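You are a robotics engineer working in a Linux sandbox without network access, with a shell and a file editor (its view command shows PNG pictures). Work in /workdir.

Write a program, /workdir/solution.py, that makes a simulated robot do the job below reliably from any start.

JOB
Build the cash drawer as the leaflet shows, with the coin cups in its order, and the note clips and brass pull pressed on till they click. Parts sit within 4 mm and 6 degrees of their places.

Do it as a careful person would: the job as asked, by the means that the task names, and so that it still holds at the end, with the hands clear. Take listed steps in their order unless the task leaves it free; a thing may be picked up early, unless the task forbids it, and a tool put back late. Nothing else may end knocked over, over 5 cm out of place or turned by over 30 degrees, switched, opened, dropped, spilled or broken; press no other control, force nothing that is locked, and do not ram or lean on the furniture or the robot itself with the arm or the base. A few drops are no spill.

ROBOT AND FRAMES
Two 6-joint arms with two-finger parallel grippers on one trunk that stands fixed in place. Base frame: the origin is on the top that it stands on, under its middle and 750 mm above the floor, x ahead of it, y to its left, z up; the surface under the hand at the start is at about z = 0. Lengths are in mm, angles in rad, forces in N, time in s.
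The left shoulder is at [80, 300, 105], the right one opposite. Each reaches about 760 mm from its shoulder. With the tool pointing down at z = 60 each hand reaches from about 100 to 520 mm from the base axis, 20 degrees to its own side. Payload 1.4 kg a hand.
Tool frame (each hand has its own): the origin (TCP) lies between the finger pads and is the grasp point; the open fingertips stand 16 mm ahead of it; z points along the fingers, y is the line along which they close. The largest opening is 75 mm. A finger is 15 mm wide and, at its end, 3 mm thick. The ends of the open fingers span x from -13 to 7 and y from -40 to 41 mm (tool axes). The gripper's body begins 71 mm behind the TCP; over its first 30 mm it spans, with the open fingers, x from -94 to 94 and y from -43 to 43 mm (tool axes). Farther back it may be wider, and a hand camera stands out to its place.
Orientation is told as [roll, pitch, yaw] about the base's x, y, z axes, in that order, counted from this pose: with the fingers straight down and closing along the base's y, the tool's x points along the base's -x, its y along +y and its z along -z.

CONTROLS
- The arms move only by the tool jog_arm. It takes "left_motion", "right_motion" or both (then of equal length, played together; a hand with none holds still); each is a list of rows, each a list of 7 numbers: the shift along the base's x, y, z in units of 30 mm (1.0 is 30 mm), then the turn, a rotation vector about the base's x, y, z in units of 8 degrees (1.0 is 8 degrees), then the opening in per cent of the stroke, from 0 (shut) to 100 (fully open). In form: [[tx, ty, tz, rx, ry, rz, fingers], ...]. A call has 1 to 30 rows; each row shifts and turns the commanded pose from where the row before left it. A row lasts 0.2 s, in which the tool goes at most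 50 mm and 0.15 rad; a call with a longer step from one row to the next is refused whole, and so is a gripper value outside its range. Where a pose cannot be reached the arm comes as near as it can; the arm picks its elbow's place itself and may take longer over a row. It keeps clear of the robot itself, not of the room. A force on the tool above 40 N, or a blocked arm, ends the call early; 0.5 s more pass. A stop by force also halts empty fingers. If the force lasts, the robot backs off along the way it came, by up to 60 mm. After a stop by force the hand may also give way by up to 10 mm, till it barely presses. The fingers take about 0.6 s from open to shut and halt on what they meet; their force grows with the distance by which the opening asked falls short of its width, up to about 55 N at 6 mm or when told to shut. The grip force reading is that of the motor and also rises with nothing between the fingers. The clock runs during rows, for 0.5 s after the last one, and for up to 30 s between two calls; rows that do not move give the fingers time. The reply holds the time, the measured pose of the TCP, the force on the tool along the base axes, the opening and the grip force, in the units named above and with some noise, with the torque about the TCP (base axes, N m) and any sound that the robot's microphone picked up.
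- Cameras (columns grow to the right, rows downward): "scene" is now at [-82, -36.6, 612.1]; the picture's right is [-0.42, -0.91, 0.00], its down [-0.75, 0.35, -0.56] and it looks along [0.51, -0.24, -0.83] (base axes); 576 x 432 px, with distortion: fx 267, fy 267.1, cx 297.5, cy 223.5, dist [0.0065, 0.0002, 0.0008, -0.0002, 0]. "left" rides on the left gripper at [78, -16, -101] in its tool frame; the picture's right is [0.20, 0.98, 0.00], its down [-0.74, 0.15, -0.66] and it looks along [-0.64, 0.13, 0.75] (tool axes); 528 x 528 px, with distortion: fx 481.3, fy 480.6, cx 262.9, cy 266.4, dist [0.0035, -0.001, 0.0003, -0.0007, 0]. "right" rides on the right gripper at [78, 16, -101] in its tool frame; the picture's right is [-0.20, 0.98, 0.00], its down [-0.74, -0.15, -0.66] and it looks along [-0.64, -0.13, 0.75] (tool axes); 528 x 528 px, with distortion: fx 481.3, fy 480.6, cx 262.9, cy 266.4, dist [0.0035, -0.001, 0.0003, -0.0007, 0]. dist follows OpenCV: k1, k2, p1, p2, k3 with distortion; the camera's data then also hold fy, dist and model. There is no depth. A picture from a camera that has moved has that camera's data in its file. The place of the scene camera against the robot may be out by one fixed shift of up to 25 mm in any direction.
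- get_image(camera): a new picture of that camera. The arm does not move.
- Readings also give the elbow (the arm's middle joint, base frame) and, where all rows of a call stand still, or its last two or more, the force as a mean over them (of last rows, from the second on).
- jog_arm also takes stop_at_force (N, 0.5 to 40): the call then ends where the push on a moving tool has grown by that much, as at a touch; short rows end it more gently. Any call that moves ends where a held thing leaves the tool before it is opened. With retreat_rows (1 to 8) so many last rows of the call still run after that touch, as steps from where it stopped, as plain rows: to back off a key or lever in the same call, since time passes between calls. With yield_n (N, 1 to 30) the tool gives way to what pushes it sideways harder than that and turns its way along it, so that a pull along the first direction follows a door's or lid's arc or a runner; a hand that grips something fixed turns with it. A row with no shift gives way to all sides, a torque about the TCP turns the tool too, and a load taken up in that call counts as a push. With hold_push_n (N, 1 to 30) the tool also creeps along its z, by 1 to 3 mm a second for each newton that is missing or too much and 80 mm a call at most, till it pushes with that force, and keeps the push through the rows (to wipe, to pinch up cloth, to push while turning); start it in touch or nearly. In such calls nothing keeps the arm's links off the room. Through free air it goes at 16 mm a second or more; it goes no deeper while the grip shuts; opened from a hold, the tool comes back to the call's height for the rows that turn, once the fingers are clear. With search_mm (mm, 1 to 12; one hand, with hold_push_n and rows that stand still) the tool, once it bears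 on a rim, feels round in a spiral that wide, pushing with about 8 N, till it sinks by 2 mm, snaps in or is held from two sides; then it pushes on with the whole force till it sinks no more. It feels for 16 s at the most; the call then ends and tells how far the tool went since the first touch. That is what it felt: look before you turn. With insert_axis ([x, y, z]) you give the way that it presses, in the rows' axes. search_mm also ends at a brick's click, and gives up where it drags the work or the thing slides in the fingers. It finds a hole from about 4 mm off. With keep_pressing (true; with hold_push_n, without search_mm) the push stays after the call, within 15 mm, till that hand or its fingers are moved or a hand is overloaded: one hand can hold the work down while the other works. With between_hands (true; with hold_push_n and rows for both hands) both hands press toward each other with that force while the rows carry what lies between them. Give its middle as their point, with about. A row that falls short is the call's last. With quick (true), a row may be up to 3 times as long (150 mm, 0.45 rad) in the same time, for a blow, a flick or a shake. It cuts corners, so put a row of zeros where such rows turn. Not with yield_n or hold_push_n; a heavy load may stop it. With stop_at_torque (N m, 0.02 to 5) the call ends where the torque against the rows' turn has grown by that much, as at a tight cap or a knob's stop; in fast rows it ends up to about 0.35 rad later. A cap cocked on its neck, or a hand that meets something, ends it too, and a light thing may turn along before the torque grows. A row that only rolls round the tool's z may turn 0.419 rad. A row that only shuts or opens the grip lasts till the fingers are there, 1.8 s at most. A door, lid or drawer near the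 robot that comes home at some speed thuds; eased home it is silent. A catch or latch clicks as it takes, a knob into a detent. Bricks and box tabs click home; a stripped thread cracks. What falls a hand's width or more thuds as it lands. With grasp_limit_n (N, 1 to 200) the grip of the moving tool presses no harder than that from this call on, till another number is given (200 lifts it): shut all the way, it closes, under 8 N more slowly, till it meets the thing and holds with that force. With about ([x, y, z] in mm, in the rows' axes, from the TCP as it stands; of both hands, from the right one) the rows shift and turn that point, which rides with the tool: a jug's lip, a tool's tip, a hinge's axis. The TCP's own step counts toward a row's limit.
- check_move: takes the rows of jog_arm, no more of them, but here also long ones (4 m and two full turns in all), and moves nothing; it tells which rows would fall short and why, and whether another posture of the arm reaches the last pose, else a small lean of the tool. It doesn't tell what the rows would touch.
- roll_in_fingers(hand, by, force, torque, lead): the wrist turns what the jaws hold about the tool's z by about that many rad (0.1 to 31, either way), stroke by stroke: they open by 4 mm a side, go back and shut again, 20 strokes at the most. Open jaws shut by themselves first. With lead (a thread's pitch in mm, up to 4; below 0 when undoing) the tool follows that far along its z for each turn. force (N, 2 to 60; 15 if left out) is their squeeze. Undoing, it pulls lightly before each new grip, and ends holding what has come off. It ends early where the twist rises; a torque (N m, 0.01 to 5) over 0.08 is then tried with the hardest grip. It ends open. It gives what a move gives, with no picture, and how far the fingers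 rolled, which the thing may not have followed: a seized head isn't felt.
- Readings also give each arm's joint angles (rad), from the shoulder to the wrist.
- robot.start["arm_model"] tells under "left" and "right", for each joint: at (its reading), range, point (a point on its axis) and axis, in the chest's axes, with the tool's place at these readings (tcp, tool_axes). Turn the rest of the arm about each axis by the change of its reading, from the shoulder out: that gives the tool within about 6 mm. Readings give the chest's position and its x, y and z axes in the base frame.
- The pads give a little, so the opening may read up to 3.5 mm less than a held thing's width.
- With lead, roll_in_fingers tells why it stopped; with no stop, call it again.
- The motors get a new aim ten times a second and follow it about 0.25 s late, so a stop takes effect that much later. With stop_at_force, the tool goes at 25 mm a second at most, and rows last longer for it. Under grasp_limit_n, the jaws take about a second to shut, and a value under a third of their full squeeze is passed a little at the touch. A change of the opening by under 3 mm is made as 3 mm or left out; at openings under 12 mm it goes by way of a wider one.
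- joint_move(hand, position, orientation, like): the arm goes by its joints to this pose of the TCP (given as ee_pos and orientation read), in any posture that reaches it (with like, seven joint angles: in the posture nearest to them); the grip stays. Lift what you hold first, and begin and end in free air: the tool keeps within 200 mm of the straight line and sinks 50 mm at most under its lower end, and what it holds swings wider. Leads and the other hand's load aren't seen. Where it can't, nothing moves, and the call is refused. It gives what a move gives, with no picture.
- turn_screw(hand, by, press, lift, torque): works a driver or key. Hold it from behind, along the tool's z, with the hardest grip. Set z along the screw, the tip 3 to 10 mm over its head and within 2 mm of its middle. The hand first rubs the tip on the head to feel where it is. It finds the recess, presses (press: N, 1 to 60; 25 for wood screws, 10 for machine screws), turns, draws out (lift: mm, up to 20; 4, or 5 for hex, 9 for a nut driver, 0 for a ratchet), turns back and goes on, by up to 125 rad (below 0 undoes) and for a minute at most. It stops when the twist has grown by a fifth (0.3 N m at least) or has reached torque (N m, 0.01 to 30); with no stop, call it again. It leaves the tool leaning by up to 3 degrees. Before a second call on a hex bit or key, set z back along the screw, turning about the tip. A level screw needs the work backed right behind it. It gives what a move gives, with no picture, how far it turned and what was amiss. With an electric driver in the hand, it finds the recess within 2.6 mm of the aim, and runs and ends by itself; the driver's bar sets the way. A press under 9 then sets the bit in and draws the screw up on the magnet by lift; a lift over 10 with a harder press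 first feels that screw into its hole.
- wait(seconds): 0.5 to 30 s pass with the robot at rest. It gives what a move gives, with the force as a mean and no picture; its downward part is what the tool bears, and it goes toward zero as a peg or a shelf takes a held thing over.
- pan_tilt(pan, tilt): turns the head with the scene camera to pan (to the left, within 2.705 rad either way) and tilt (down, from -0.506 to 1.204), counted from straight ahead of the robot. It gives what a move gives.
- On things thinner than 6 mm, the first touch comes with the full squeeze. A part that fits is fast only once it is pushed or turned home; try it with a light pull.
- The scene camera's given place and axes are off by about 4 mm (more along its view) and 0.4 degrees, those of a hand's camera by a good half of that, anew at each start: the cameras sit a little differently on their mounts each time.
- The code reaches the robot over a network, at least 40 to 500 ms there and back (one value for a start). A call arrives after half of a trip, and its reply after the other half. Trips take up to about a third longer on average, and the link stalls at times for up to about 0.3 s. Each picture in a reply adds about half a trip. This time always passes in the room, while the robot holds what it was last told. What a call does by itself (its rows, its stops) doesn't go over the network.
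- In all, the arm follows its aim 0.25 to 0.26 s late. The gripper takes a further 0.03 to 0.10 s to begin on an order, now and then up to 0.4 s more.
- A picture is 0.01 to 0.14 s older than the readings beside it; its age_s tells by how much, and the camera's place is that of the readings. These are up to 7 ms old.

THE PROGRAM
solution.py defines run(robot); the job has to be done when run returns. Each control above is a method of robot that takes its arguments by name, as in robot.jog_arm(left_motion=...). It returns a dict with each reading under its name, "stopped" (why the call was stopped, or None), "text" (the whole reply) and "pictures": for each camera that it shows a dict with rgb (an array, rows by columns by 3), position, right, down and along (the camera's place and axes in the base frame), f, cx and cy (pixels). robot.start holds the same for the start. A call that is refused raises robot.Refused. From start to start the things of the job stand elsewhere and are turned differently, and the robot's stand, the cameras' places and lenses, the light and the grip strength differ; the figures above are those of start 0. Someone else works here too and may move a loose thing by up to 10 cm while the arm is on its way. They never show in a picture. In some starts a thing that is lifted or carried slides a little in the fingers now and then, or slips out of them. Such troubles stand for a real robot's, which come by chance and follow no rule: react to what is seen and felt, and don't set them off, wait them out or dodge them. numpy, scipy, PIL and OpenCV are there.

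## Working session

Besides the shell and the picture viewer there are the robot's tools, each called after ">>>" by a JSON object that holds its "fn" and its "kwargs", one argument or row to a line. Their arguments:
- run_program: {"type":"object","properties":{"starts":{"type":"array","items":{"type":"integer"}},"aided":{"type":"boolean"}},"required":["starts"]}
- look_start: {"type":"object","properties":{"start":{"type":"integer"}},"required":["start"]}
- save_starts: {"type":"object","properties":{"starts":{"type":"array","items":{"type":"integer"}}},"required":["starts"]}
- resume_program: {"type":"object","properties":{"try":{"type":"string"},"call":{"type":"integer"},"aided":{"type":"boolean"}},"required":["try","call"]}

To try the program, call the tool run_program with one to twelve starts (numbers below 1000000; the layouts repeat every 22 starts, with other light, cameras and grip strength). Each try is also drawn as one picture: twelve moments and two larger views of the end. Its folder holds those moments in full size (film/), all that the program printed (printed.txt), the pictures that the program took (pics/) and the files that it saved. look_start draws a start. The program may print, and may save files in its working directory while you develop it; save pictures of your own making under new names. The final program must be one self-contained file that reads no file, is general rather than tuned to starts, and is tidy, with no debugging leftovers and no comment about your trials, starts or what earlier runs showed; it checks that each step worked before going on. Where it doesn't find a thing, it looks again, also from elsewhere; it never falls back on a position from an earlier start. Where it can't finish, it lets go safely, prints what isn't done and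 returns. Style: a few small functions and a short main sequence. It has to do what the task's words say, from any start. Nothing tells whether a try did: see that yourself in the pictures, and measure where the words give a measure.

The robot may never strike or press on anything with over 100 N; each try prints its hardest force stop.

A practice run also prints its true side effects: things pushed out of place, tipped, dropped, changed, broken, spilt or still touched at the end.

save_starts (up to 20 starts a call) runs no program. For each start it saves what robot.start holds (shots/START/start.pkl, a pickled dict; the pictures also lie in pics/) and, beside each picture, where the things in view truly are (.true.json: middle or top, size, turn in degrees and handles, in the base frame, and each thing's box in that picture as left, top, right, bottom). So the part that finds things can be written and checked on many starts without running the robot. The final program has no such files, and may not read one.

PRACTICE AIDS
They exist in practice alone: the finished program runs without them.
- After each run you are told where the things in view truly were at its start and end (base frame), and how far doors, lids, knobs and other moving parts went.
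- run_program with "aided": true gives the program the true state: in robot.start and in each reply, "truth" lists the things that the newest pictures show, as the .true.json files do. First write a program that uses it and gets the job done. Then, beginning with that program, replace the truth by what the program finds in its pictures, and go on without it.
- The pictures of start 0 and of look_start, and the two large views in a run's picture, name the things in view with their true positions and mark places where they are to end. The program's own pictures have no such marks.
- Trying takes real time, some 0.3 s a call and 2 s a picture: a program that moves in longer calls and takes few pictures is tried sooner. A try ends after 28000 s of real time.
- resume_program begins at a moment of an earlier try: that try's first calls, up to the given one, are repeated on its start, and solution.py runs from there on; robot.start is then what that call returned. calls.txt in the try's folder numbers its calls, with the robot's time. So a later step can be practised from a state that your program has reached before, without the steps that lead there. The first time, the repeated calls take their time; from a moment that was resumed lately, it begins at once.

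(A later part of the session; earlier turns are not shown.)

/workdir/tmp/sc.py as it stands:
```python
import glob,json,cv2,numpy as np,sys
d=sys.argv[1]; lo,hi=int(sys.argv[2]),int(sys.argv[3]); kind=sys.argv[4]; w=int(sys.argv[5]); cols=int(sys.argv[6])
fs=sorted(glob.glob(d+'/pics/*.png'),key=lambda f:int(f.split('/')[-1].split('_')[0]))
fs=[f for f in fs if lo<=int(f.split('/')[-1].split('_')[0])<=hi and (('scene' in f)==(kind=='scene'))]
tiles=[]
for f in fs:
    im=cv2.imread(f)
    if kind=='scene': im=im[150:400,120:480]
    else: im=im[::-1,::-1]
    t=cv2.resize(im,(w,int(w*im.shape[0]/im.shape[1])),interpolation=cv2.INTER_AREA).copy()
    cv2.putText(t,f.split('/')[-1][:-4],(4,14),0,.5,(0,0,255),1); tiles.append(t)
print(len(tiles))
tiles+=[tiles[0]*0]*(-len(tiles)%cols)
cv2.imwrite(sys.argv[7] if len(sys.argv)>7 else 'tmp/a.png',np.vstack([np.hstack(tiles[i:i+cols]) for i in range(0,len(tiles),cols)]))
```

View /workdir/tmp/a.png

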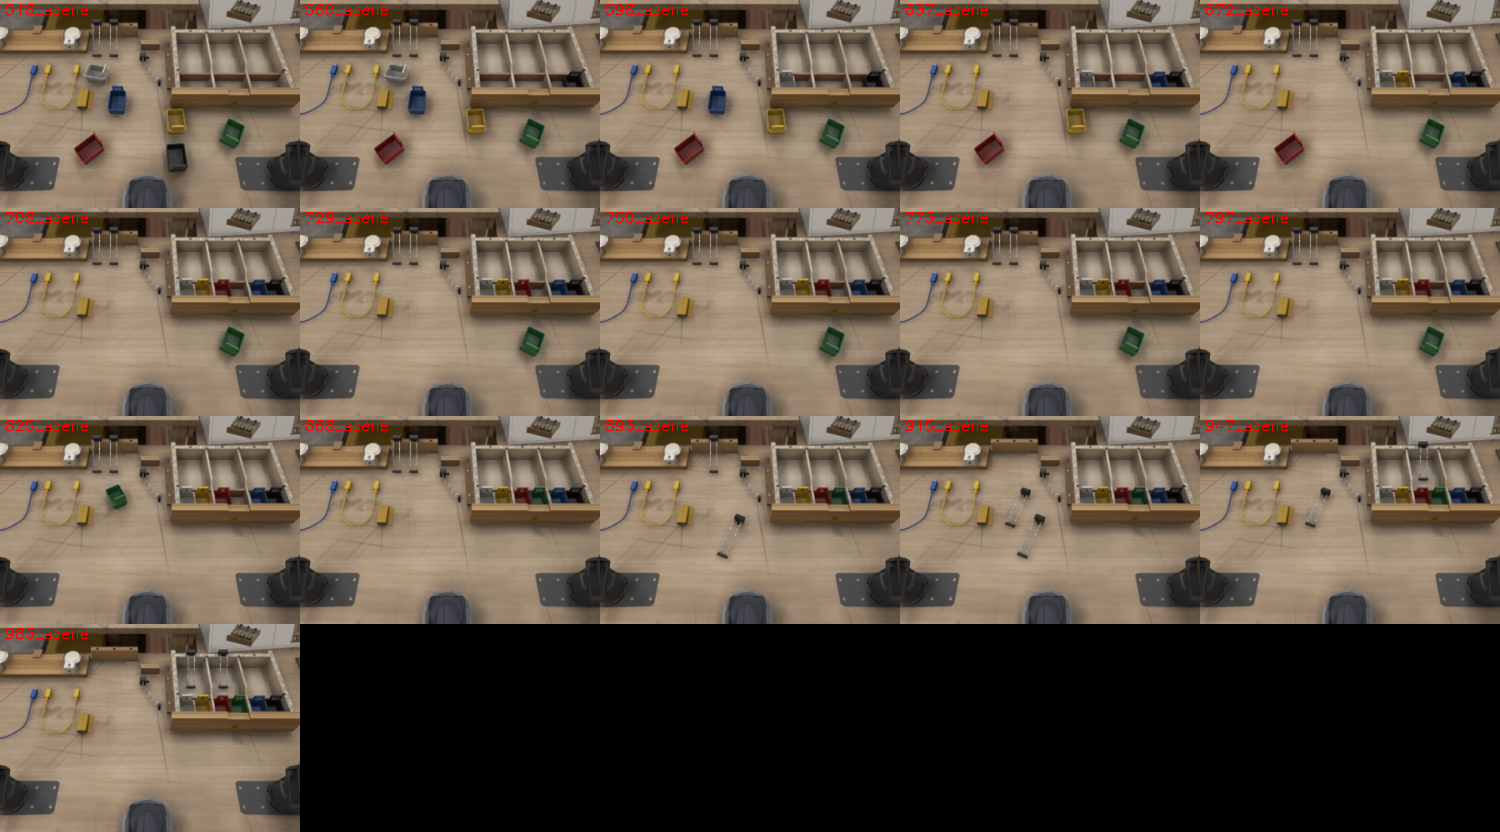

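```bash
cd /workdir && python tmp/sc.py runs/068_start485 700 826 hand 230 7; sed -n 706,800p runs/068_start485/calls.txt | awk '{printf "%s:%s:%s ",$1,$2,substr($4,1,5)}'; echo; cat src/c_arm.py | sed -n 1,260p
```

```text
19
706:1763.4:jog_a 707:1763.5:get_i 708:1765.1:jog_a 709:1768.0:jog_a 710:1769.8:jog_a 711:1771.3:jog_a 712:1772.7:jog_a 713:1775.3:jog_a 714:1776.8:jog_a 715:1784.1:jog_a 716:1785.7:jog_a 717:1786.5:joint 718:1793.3:jog_a 719:1796.5:jog_a 720:1796.7:get_i 721:1808.8:jog_a 722:1812.0:jog_a 723:1812.8:joint 724:1813.9:pan_t 725:1814.0:get_i 726:1825.6:jog_a 727:1827.8:jog_a 728:1828.0:get_i 729:1830.1:jog_a 730:1830.2:get_i 731:1832.3:jog_a 732:1833.3:jog_a 733:1834.4:jog_a 734:1835.4:jog_a 735:1836.2:jog_a 736:1837.0:joint 737:1838.5:jog_a 738:1839.9:jog_a 739:1842.2:jog_a 740:1843.4:jog_a 741:1846.6:jog_a 742:1846.7:get_i 743:1860.3:jog_a 744:1860.5:get_i 745:1873.7:jog_a 746:1876.5:jog_a 747:1877.3:joint 748:1878.5:pan_t 749:1878.6:get_i 750:1889.6:jog_a 751:1893.2:jog_a 752:1893.4:get_i 753:1895.5:jog_a 754:1895.7:get_i 755:1897.7:jog_a 756:1898.8:jog_a 757:1899.8:jog_a 758:1901.4:jog_a 759:1902.2:jog_a 760:1903.3:jog_a 761:1904.3:jog_a 762:1905.7:jog_a 763:1907.7:jog_a 764:1907.8:get_i 765:1915.4:jog_a 766:1916.2:jog_a 767:1916.3:get_i 768:1920.6:jog_a 769:1922.0:jog_a 770:1923.8:jog_a 771:1926.5:jog_a 772:1928.5:jog_a 773:1928.6:get_i 774:1935.8:jog_a 775:1936.7:joint 776:1937.8:pan_t 777:1937.9:get_i 778:1946.2:jog_a 779:1947.4:jog_a 780:1947.5:get_i 781:1950.0:jog_a 782:1950.1:get_i 783:1952.2:jog_a 784:1953.3:jog_a 785:1955.3:jog_a 786:1956.3:jog_a 787:1957.7:jog_a 788:1959.8:jog_a 789:1959.9:get_i 790:1967.6:jog_a 791:1969.4:jog_a 792:1971.0:jog_a 793:1971.1:get_i 794:1974.3:jog_a 795:1974.4:get_i 796:1976.4:jog_a 797:1977.4:jog_a 798:1978.7:jog_a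 799:1980.9:jog_a 800:1982.9:jog_a 


# ---------------------------------------------------------------- the filter

class Filter:
    """Kalman filter over small corrections to all poses and calibrations."""

    SIZE = 192

    def __init__(self):
        self.x, self.cov, self.used = np.zeros(self.SIZE), np.zeros((self.SIZE, self.SIZE)), 0

    def add(self, sigma):
        slots = slice(self.used, self.used + len(sigma))
        self.used = slots.stop
        self.reset(slots, np.diag(np.square(sigma)))
        return slots

    def reset(self, slots, cov):
        self.x[slots] = self.cov[slots] = self.cov[:, slots] = 0
        self.cov[slots, slots] = cov

    def observe(self, slope, error, sigma):
        """Takes in that a quantity, which depends on the state by `slope`, is `error` more than was thought."""
        link = self.cov @ slope
        gain = link / (slope @ link + sigma ** 2)
        self.x, self.cov = self.x + gain * error, self.cov - np.outer(gain, link)

    def fade(self, slots, keep, sigma):
        """Lets a passing error forget its past."""
        self.x[slots] *= keep
        self.cov[slots] *= keep
        self.cov[:, slots] *= keep
        self.cov[slots, slots] += np.eye(slots.stop - slots.start) * sigma ** 2 * (1 - keep ** 2)


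def spread(sigma, about=np.eye(4)):
    """Covariance of a pose from doubts (mm, degrees) along the axes of a frame that rides on it."""
    A = adjoint(about) * np.r_[sigma[:3], np.radians(sigma[3:])]
    return A @ A.T


class Node:
    """An estimated pose, in the world or on a parent."""

    def __init__(self, kalman):
        self.kalman, self.slots = kalman, kalman.add(np.zeros(6))
        self.base, self.parent = np.eye(4), None

    def put(self, local, cov, parent=None):
        self.base, self.parent = local, parent
        self.kalman.reset(self.slots, cov)
        return self

    def doubt(self, cov):
        self.kalman.cov[self.slots, self.slots] += cov

    @property
    def local(self):
        return self.base @ from_twist(self.kalman.x[self.slots])

    @property
    def pose(self):
        return self.parent.pose @ self.local if self.parent else self.local

    def jacobian(self):
        J = adjoint(inv(self.local)) @ self.parent.jacobian() if self.parent else np.zeros((6, Filter.SIZE))
        J[:, self.slots] += np.eye(6)
        return J


# ---------------------------------------------------------------- the arms

JOINTS = [0, 1, 3, 4, 5, 6]
STIFFNESS = np.array([80, 80, 80, 10, 10, 10]) * 1000.0
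PLAY = 0.0025
ORIGIN = SimpleNamespace(pose=np.eye(4))


def picture_pose(picture):
    u, _, v = np.linalg.svd(np.array([picture[key] for key in ('right', 'down', 'along')], float).T)
    T = pose(*picture['position'])
    T[:3, :3] = u @ v
    return T


class Arm:
    """Kinematics, calibration and motion of one arm. `q` is read, `command` is what was asked."""

    def __init__(self, robot, side, kalman):
        self.robot, self.side, self.kalman = robot, side, kalman
        model, chest = robot.start['arm_model'][side], np.array(robot.start['chest position'])
        self.home, self.limits, axes, points = (np.array(model[key])[JOINTS] for key in ('at', 'range', 'axis', 'point'))
        self.limits += np.outer([0.012] * 5 + [0.035], [1, -1])  # the robot shifts an aim that is at a joint's end
        self.limits[2, 0] = 0.45  # a straighter elbow loses control of the reach
        self.axes, self.points = axes / norm(axes)[:, None], points + chest
        self.column = Shape([rod(self.points[0] * [1, 1, 0], self.points[0] * [1, 1, 0] + [0, 0, 415], 55)])
        self.screws = np.zeros((6, 4, 4))
        for screw, axis, point in zip(self.screws, self.axes, self.points):
            screw[:3] = np.c_[skew(axis), np.cross(point, axis)]
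        self.tool = pose(*(model['tcp'] + chest))
        self.tool[:3, :3] = Rotation.from_matrix(np.transpose(model['tool_axes'])).as_matrix()
        self.usual = np.array([0, 0.3, 1.5, 1.25, 1.57, 0])
        self.shift, self.offset, self.scale, self.play = (kalman.add(np.zeros(n)) for n in (3, 6, 6, 6))
        self.forget()
        self.lags = np.array([[0] * 6, [4, 14, 11, 11, 11, 10], [-5, -20, -16, -11, -11, -11]]) / 1000
        self.sense, self.effort = np.zeros(6, int), np.zeros(3)
        self.q, self.load, self.handled, self.grasp, self.other = self.home, None, None, None, None
        self.read(robot.start)
        self.command, self.grip, self.squeeze = self.q, min(100, self.width / 0.75), 200
        self.mount = inv(self.forward(self.q, raw=True)) @ picture_pose(robot.start['pictures'][side])
        self.camera = Node(kalman).put(self.mount, spread([1.5, 1.5, 2, 0.25, 0.25, 0.25]), self)

    def forget(self):
        """Starts the calibration afresh: the joints may be out by degrees, yet the tool by millimetres only."""
        link = np.eye(21)
        link[:3, 3:9] = -self.rates(self.usual, raw=True)[1][:3]
        link *= [7, 7, 6, 0.02, 0.02, 0.03, 0.06, 0.05, 0.05, 0.004, 0.012, 0.008, 0.008, 0.004, 0.004] + [PLAY] * 6
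        self.kalman.reset(slice(self.shift.start, self.play.stop), link @ link.T)

    def chain(self, q, raw=False):
        """Tool poses, joint axes and points on them; with the calibration unless raw."""
        x = self.kalman.x * (not raw)
        turn = q + x[self.offset] + x[self.play] + x[self.scale] * (q - self.usual) - self.home
        T, axes, points = pose(*x[self.shift]), [], []
        for j, screw in enumerate(self.screws):
            angle = turn[..., j, None, None]
            T = T @ (np.eye(4) + np.sin(angle) * screw + (1 - np.cos(angle)) * (screw @ screw))
            axes.append(T[..., :3, :3] @ self.axes[j])
            points.append(T[..., :3, :3] @ self.points[j] + T[..., :3, 3])
        return T @ self.tool, np.stack(axes, -2), np.stack(points, -2)

    def forward(self, q, raw=False):
        return self.chain(q, raw)[0]

    def rates(self, q, raw=False):
        """Tool poses, and the tool's speed and spin for each joint."""
        T, axes, points = self.chain(q, raw)
        return T, np.concatenate([np.cross(axes, T[..., None, :3, 3] - points), axes], -1).swapaxes(-1, -2)

    @property
    def pose(self):
        return self.forward(self.q)

    def jacobian(self):
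        T, rates = self.rates(self.q)
        J = np.zeros((6, Filter.SIZE))
        J[:3, self.shift] = np.eye(3)
        J[:, self.offset] = J[:, self.play] = rates
        J[:, self.scale] = rates * (self.q - self.usual)
        return np.kron(np.eye(2), T[:3, :3].T) @ J

    def first_guess(self, T):
        q = np.broadcast_to(self.usual, T.shape[:-2] + (6,)).copy()
        wrist = T[..., :3, 3] - 165 * T[..., :3, 2] - self.points[0]
        q[..., 0] = np.arctan2(wrist[..., 1], wrist[..., 0]) * self.axes[0, 2]
        R = inv(self.forward(q)) @ T
        twist = np.arctan2(R[..., 1, 0] - R[..., 0, 1], R[..., 0, 0] + R[..., 1, 1])
        q[..., 5] = twist * (self.axes[5] @ self.tool[:3, 2])
        return q

    def solve(self, T, q=None, margin=0.025, lever=200, raw=False):
        """Joint angles nearest to tool poses, and the miss in mm; a radian counts as `lever` mm."""
        q = self.first_guess(T) if q is None else np.broadcast_to(q, T.shape[:-2] + (6,))
        low, high = self.limits[:, 0] + margin, self.limits[:, 1] - margin
        for _ in range(16):
            now, J = self.rates(q, raw)
            turn = np.cross(now[..., :3, :3], T[..., :3, :3], axis=-2).sum(-1) / 2
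            error = np.concatenate([T[..., :3, 3] - now[..., :3, 3], turn * lever], -1)[..., None]
            J[..., 3:, :] *= lever
            free = np.ones(q.shape, bool)
            for _ in range(2):
                A = (J * free[..., None, :]).swapaxes(-1, -2)
                step = np.linalg.solve(A @ A.swapaxes(-1, -2) + np.eye(6) * lever ** 2 / 400, A @ error)[..., 0]
                free &= ~((q >= high) & (step > 0) | (q <= low) & (step < 0))
            q = np.clip(q + step / np.maximum(1, np.abs(step).max(-1, keepdims=True) / 0.45), low, high)
            if np.abs(step).max() < 1e-4:
                break
        miss = self.forward(q, raw) - T
        return q, np.sqrt((miss[..., :3, 3] ** 2).sum(-1) + (miss[..., :3, :3] ** 2).sum((-1, -2)) * lever ** 2 / 2)

    def read(self, reply):
        told = pose(*reply[self.side + '_ee_pos'], *np.degrees(reply[self.side + '_orientation'])) @ TOOL_DOWN
        q = self.solve(told, np.array(reply[self.side + '_joint angles'])[JOINTS], margin=-0.2, raw=True)[0]
        self.kalman.fade(self.play, np.exp(-np.abs(q - self.q).sum() / 1.2), PLAY)
        self.q, self.width = q, reply[self.side + '_grip_width']

    def take_in(self, reply):
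        """Reads both arms after a move, and notes whether the part last taken has clicked home or popped out."""
        self.read(reply)
        self.other.read(reply)
        sounds = re.findall('click|snap|pop', reply['text'])
        if sounds and self.handled:
            self.handled.clicked = sounds[-1] != 'pop'

    def send(self, commands, **options):
        """Plays joint commands as rows, rounded as the robot rounds them."""
        for first in range(0, len(commands), 30):
            batch = np.clip(commands[first:first + 30], *self.limits.T)
            T = self.forward(np.vstack([self.command, batch]), raw=True)
            turns = Rotation.from_matrix(T[1:, :3, :3] @ T[:-1, :3, :3].swapaxes(1, 2)).as_rotvec(degrees=True)
            shifts, turns = np.diff(T[:, :3, 3].round(1), axis=0), np.diff(turns.cumsum(0).round(2), axis=0, prepend=0)
            rows = np.c_[shifts / 30, turns / 8, np.full(len(batch), self.grip)]
            try:
                reply = self.robot.jog_arm(**{self.side + '_motion': rows.tolist()}, **options)
            except self.robot.Refused as refusal:
                raise Trouble(f'a move was refused: {refusal}') from refusal
            self.take_in(reply)
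            self.command = self.q + self.lead(self.q) if 'out of reach' in reply['text'] else batch[-1]
            if reply['stopped']:
                self.command = self.q
                raise Stopped(f'the {self.side} arm was stopped: {reply["stopped"]}')
            if self.load and not self.grips():
                raise Trouble('it slipped out of the fingers')

    def anchor(self, q):
        """Goes by the joints to angles close by, after which the robot's aim is known exactly; if that is refused, the aim is reckoned."""
        T = self.forward(q, raw=True)
        turn = Rotation.from_matrix((T @ inv(TOOL_DOWN))[:3, :3]).as_euler('xyz')
        try:
            reply = self.robot.joint_move(hand=self.side, position=T[:3, 3].tolist(), orientation=turn.tolist(), like=np.insert(q, 2, 0).tolist())
        except self.robot.Refused:
            self.command = self.q + self.lead(self.q)
        else:
            self.take_in(reply)
            self.command = q

    def grips(self):
        """Whether the opening is that of the last grasp."""
        return max(1, self.grasp.width - 4) < self.width < self.grasp.width + 2

    def follow(self, way, speed=40, force=np.zeros(3), still=1, free=False):
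        """Moves through joint angles, at most `speed` mm a row, leading each joint by its lag.

        A move that is `free` of all touch has to arrive, and teaches the lags.
        """
        way = np.vstack([self.q, way])
        way = way[np.r_[True, norm(np.diff(way, axis=0))[:-1] > 0.002, True]]
        way = np.delete(way, -2, 0) if len(way) > 2 and norm(way[-1] - way[-2]) < 0.002 else way
        T = self.forward(way)
        steps = np.diff(way, axis=0)
        rows = np.maximum(norm(np.diff(T[:, :3, 3], axis=0)) / speed, norm(steps) / min(0.1, speed / 300))
        clock = np.r_[0, np.cumsum(rows + 1e-9)]
        count = int(clock[-1]) + 2
        share = np.arange(1, count + 1) / count
        ease = min(1.0, 2.5 / count) / (2 * np.pi)
        times = (share - ease * np.sin(2 * np.pi * share)) * clock[-1]
        path = np.array([np.interp(times, clock, angles) for angles in way.T]).T
        commands, self.effort = [], force + [0, 0, self.load.kind.weight if self.load else 0]
        for q, step in zip(path, steps[np.clip(np.searchsorted(clock, times) - 1, 0, len(steps) - 1)]):
            self.sense = np.sign(step).astype(int) * (np.ptp(way, axis=0) > 0.002)
            commands.append(q + self.lead(q))
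        self.send(self.evened(commands + commands[-1:] * still))
        if free:
            miss = way[-1] - self.q
            if np.abs(miss).max() > 0.08:
                self.anchor(self.q)
                raise Trouble(f'the {self.side} arm was held back')
            self.lags[self.sense, range(6)] += 0.2 * np.clip(miss, -0.012, 0.012) * (steps[-3:].sum(0) * self.sense > 0.005)
```

View /workdir/tmp/a.png

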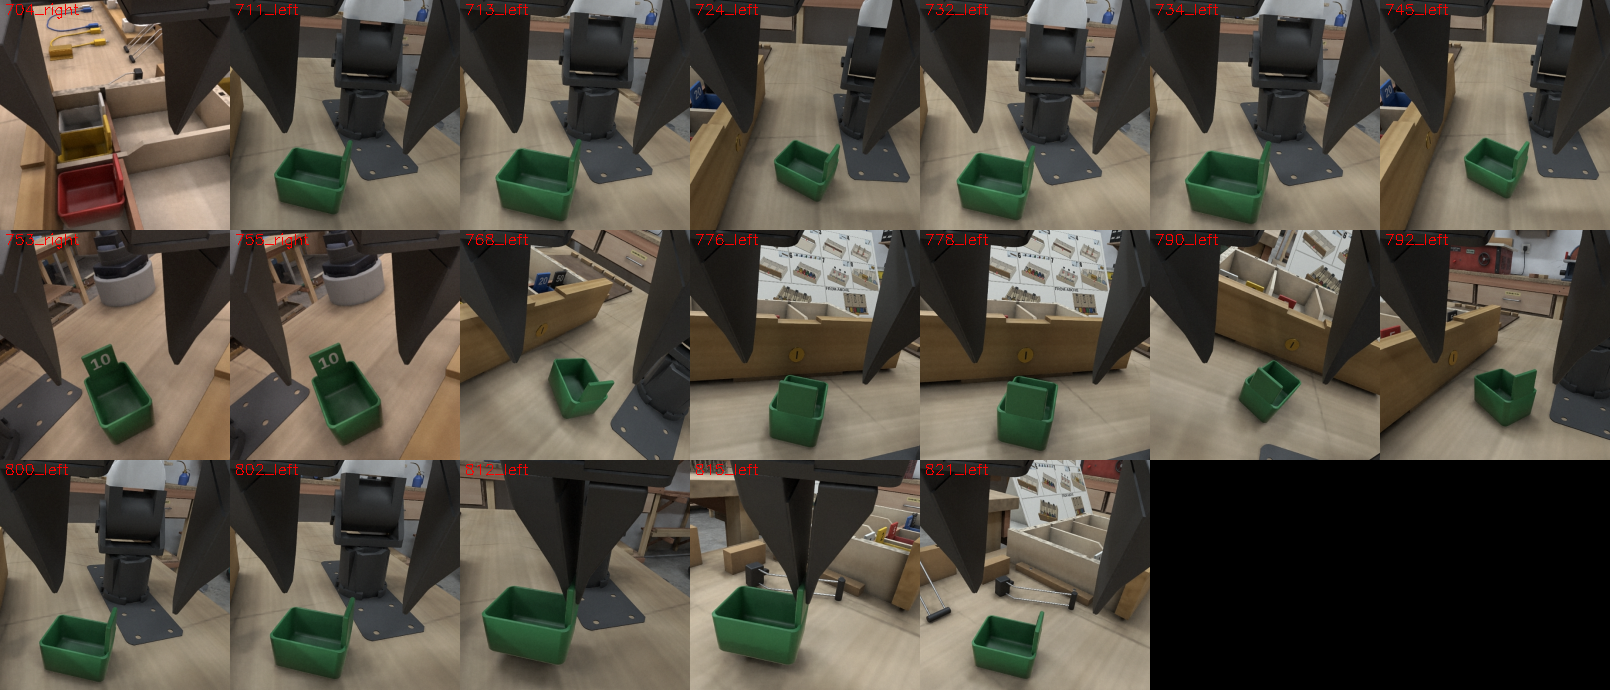

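```bash
cd /workdir && python tmp/sc.py runs/068_start486 195 300 hand 200 8; cmp solution.py runs/068_start494/solution.py && cmp solution.py runs/067_start473/solution.py && echo same-file; sed -n 1,28p solution.py; grep -n "#" solution.py | grep -v "# -----" | cut -c1-170; grep -n "print(" solution.py
```

```text
32
same-file
"""Builds the cash drawer of the leaflet with two arms.

Every thing is a solid model whose edges are matched to the camera pictures. One Kalman filter
holds the places of all things, the cameras and the errors of the arms. Lengths are in mm.
"""
import copy
import itertools
import re
from contextlib import suppress
from functools import lru_cache
from types import SimpleNamespace

import cv2
import numpy as np
from scipy.optimize import linear_sum_assignment
from scipy.spatial import ConvexHull
from scipy.spatial.transform import Rotation


class Trouble(Exception):
    """A step did not work."""


class Lost(Trouble):
    """A part is not to be had: it is nowhere to be seen, or stuck fast."""


class Stopped(Trouble):
149:# In each thing's own frame x points to the drawer's back, y to its left and z up.
430:        self.limits += np.outer([0.012] * 5 + [0.035], [1, -1])  # the robot shifts an aim that is at a joint's end
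431:        self.limits[2, 0] = 0.45  # a straighter elbow loses control of the reach
975:    # ---- seeing
1003:    # ---- keeping clear
1121:# Brightness, red against blue and purple against green, beside the table's: mean and scatter.
1818:SEAT = 5  # a part that is blocked no higher than this is on its seat
2187:            print(f'{part.name}: {trouble}')
2203:        print('Stopped:', trouble)
2207:    print('Not fitted: ' + ', '.join(missing) if missing else 'The cash drawer is built.')
```

View /workdir/tmp/a.png

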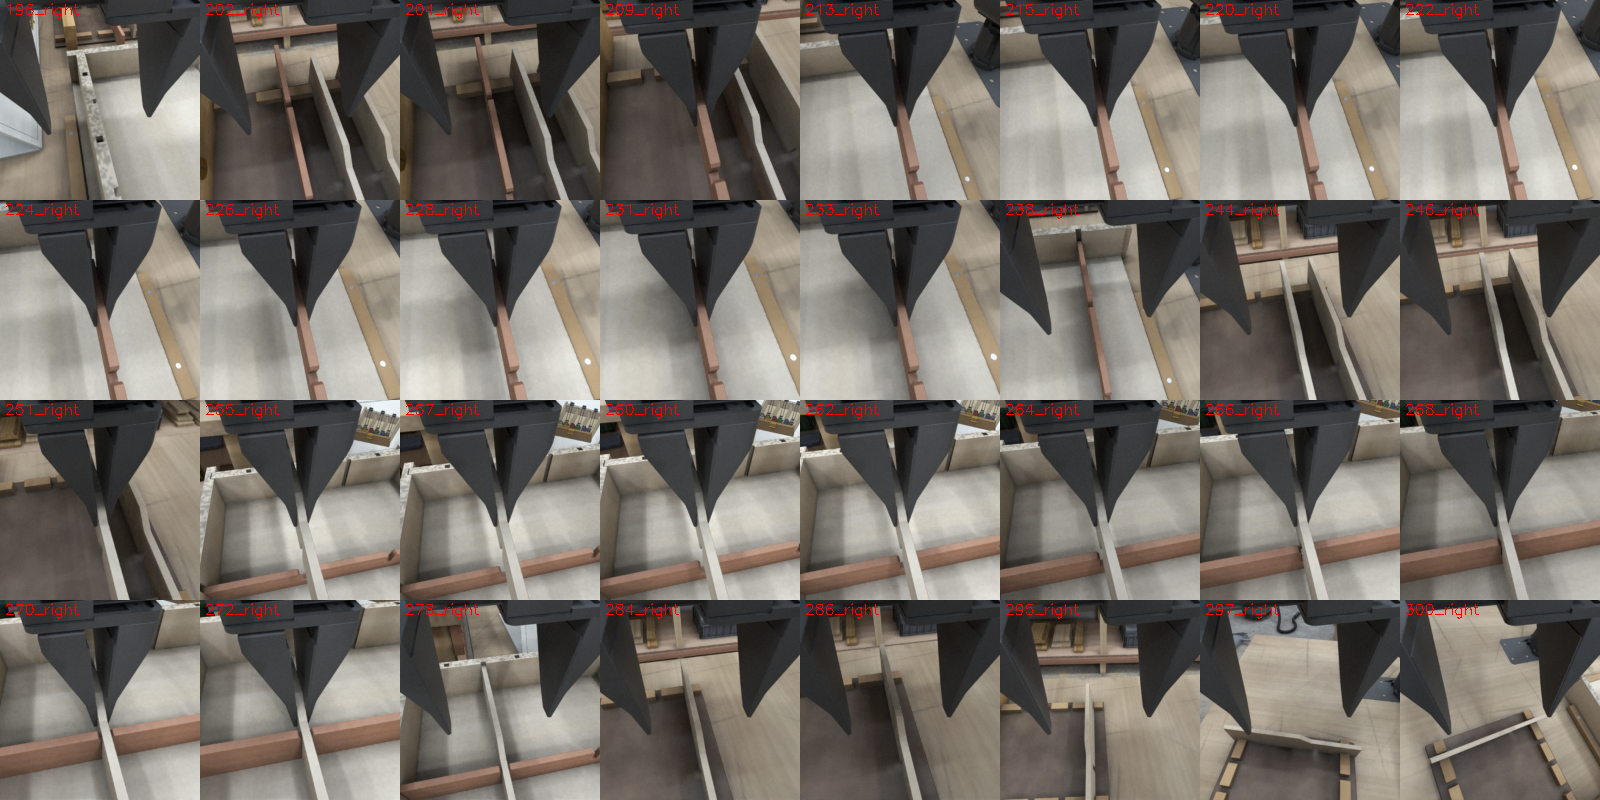

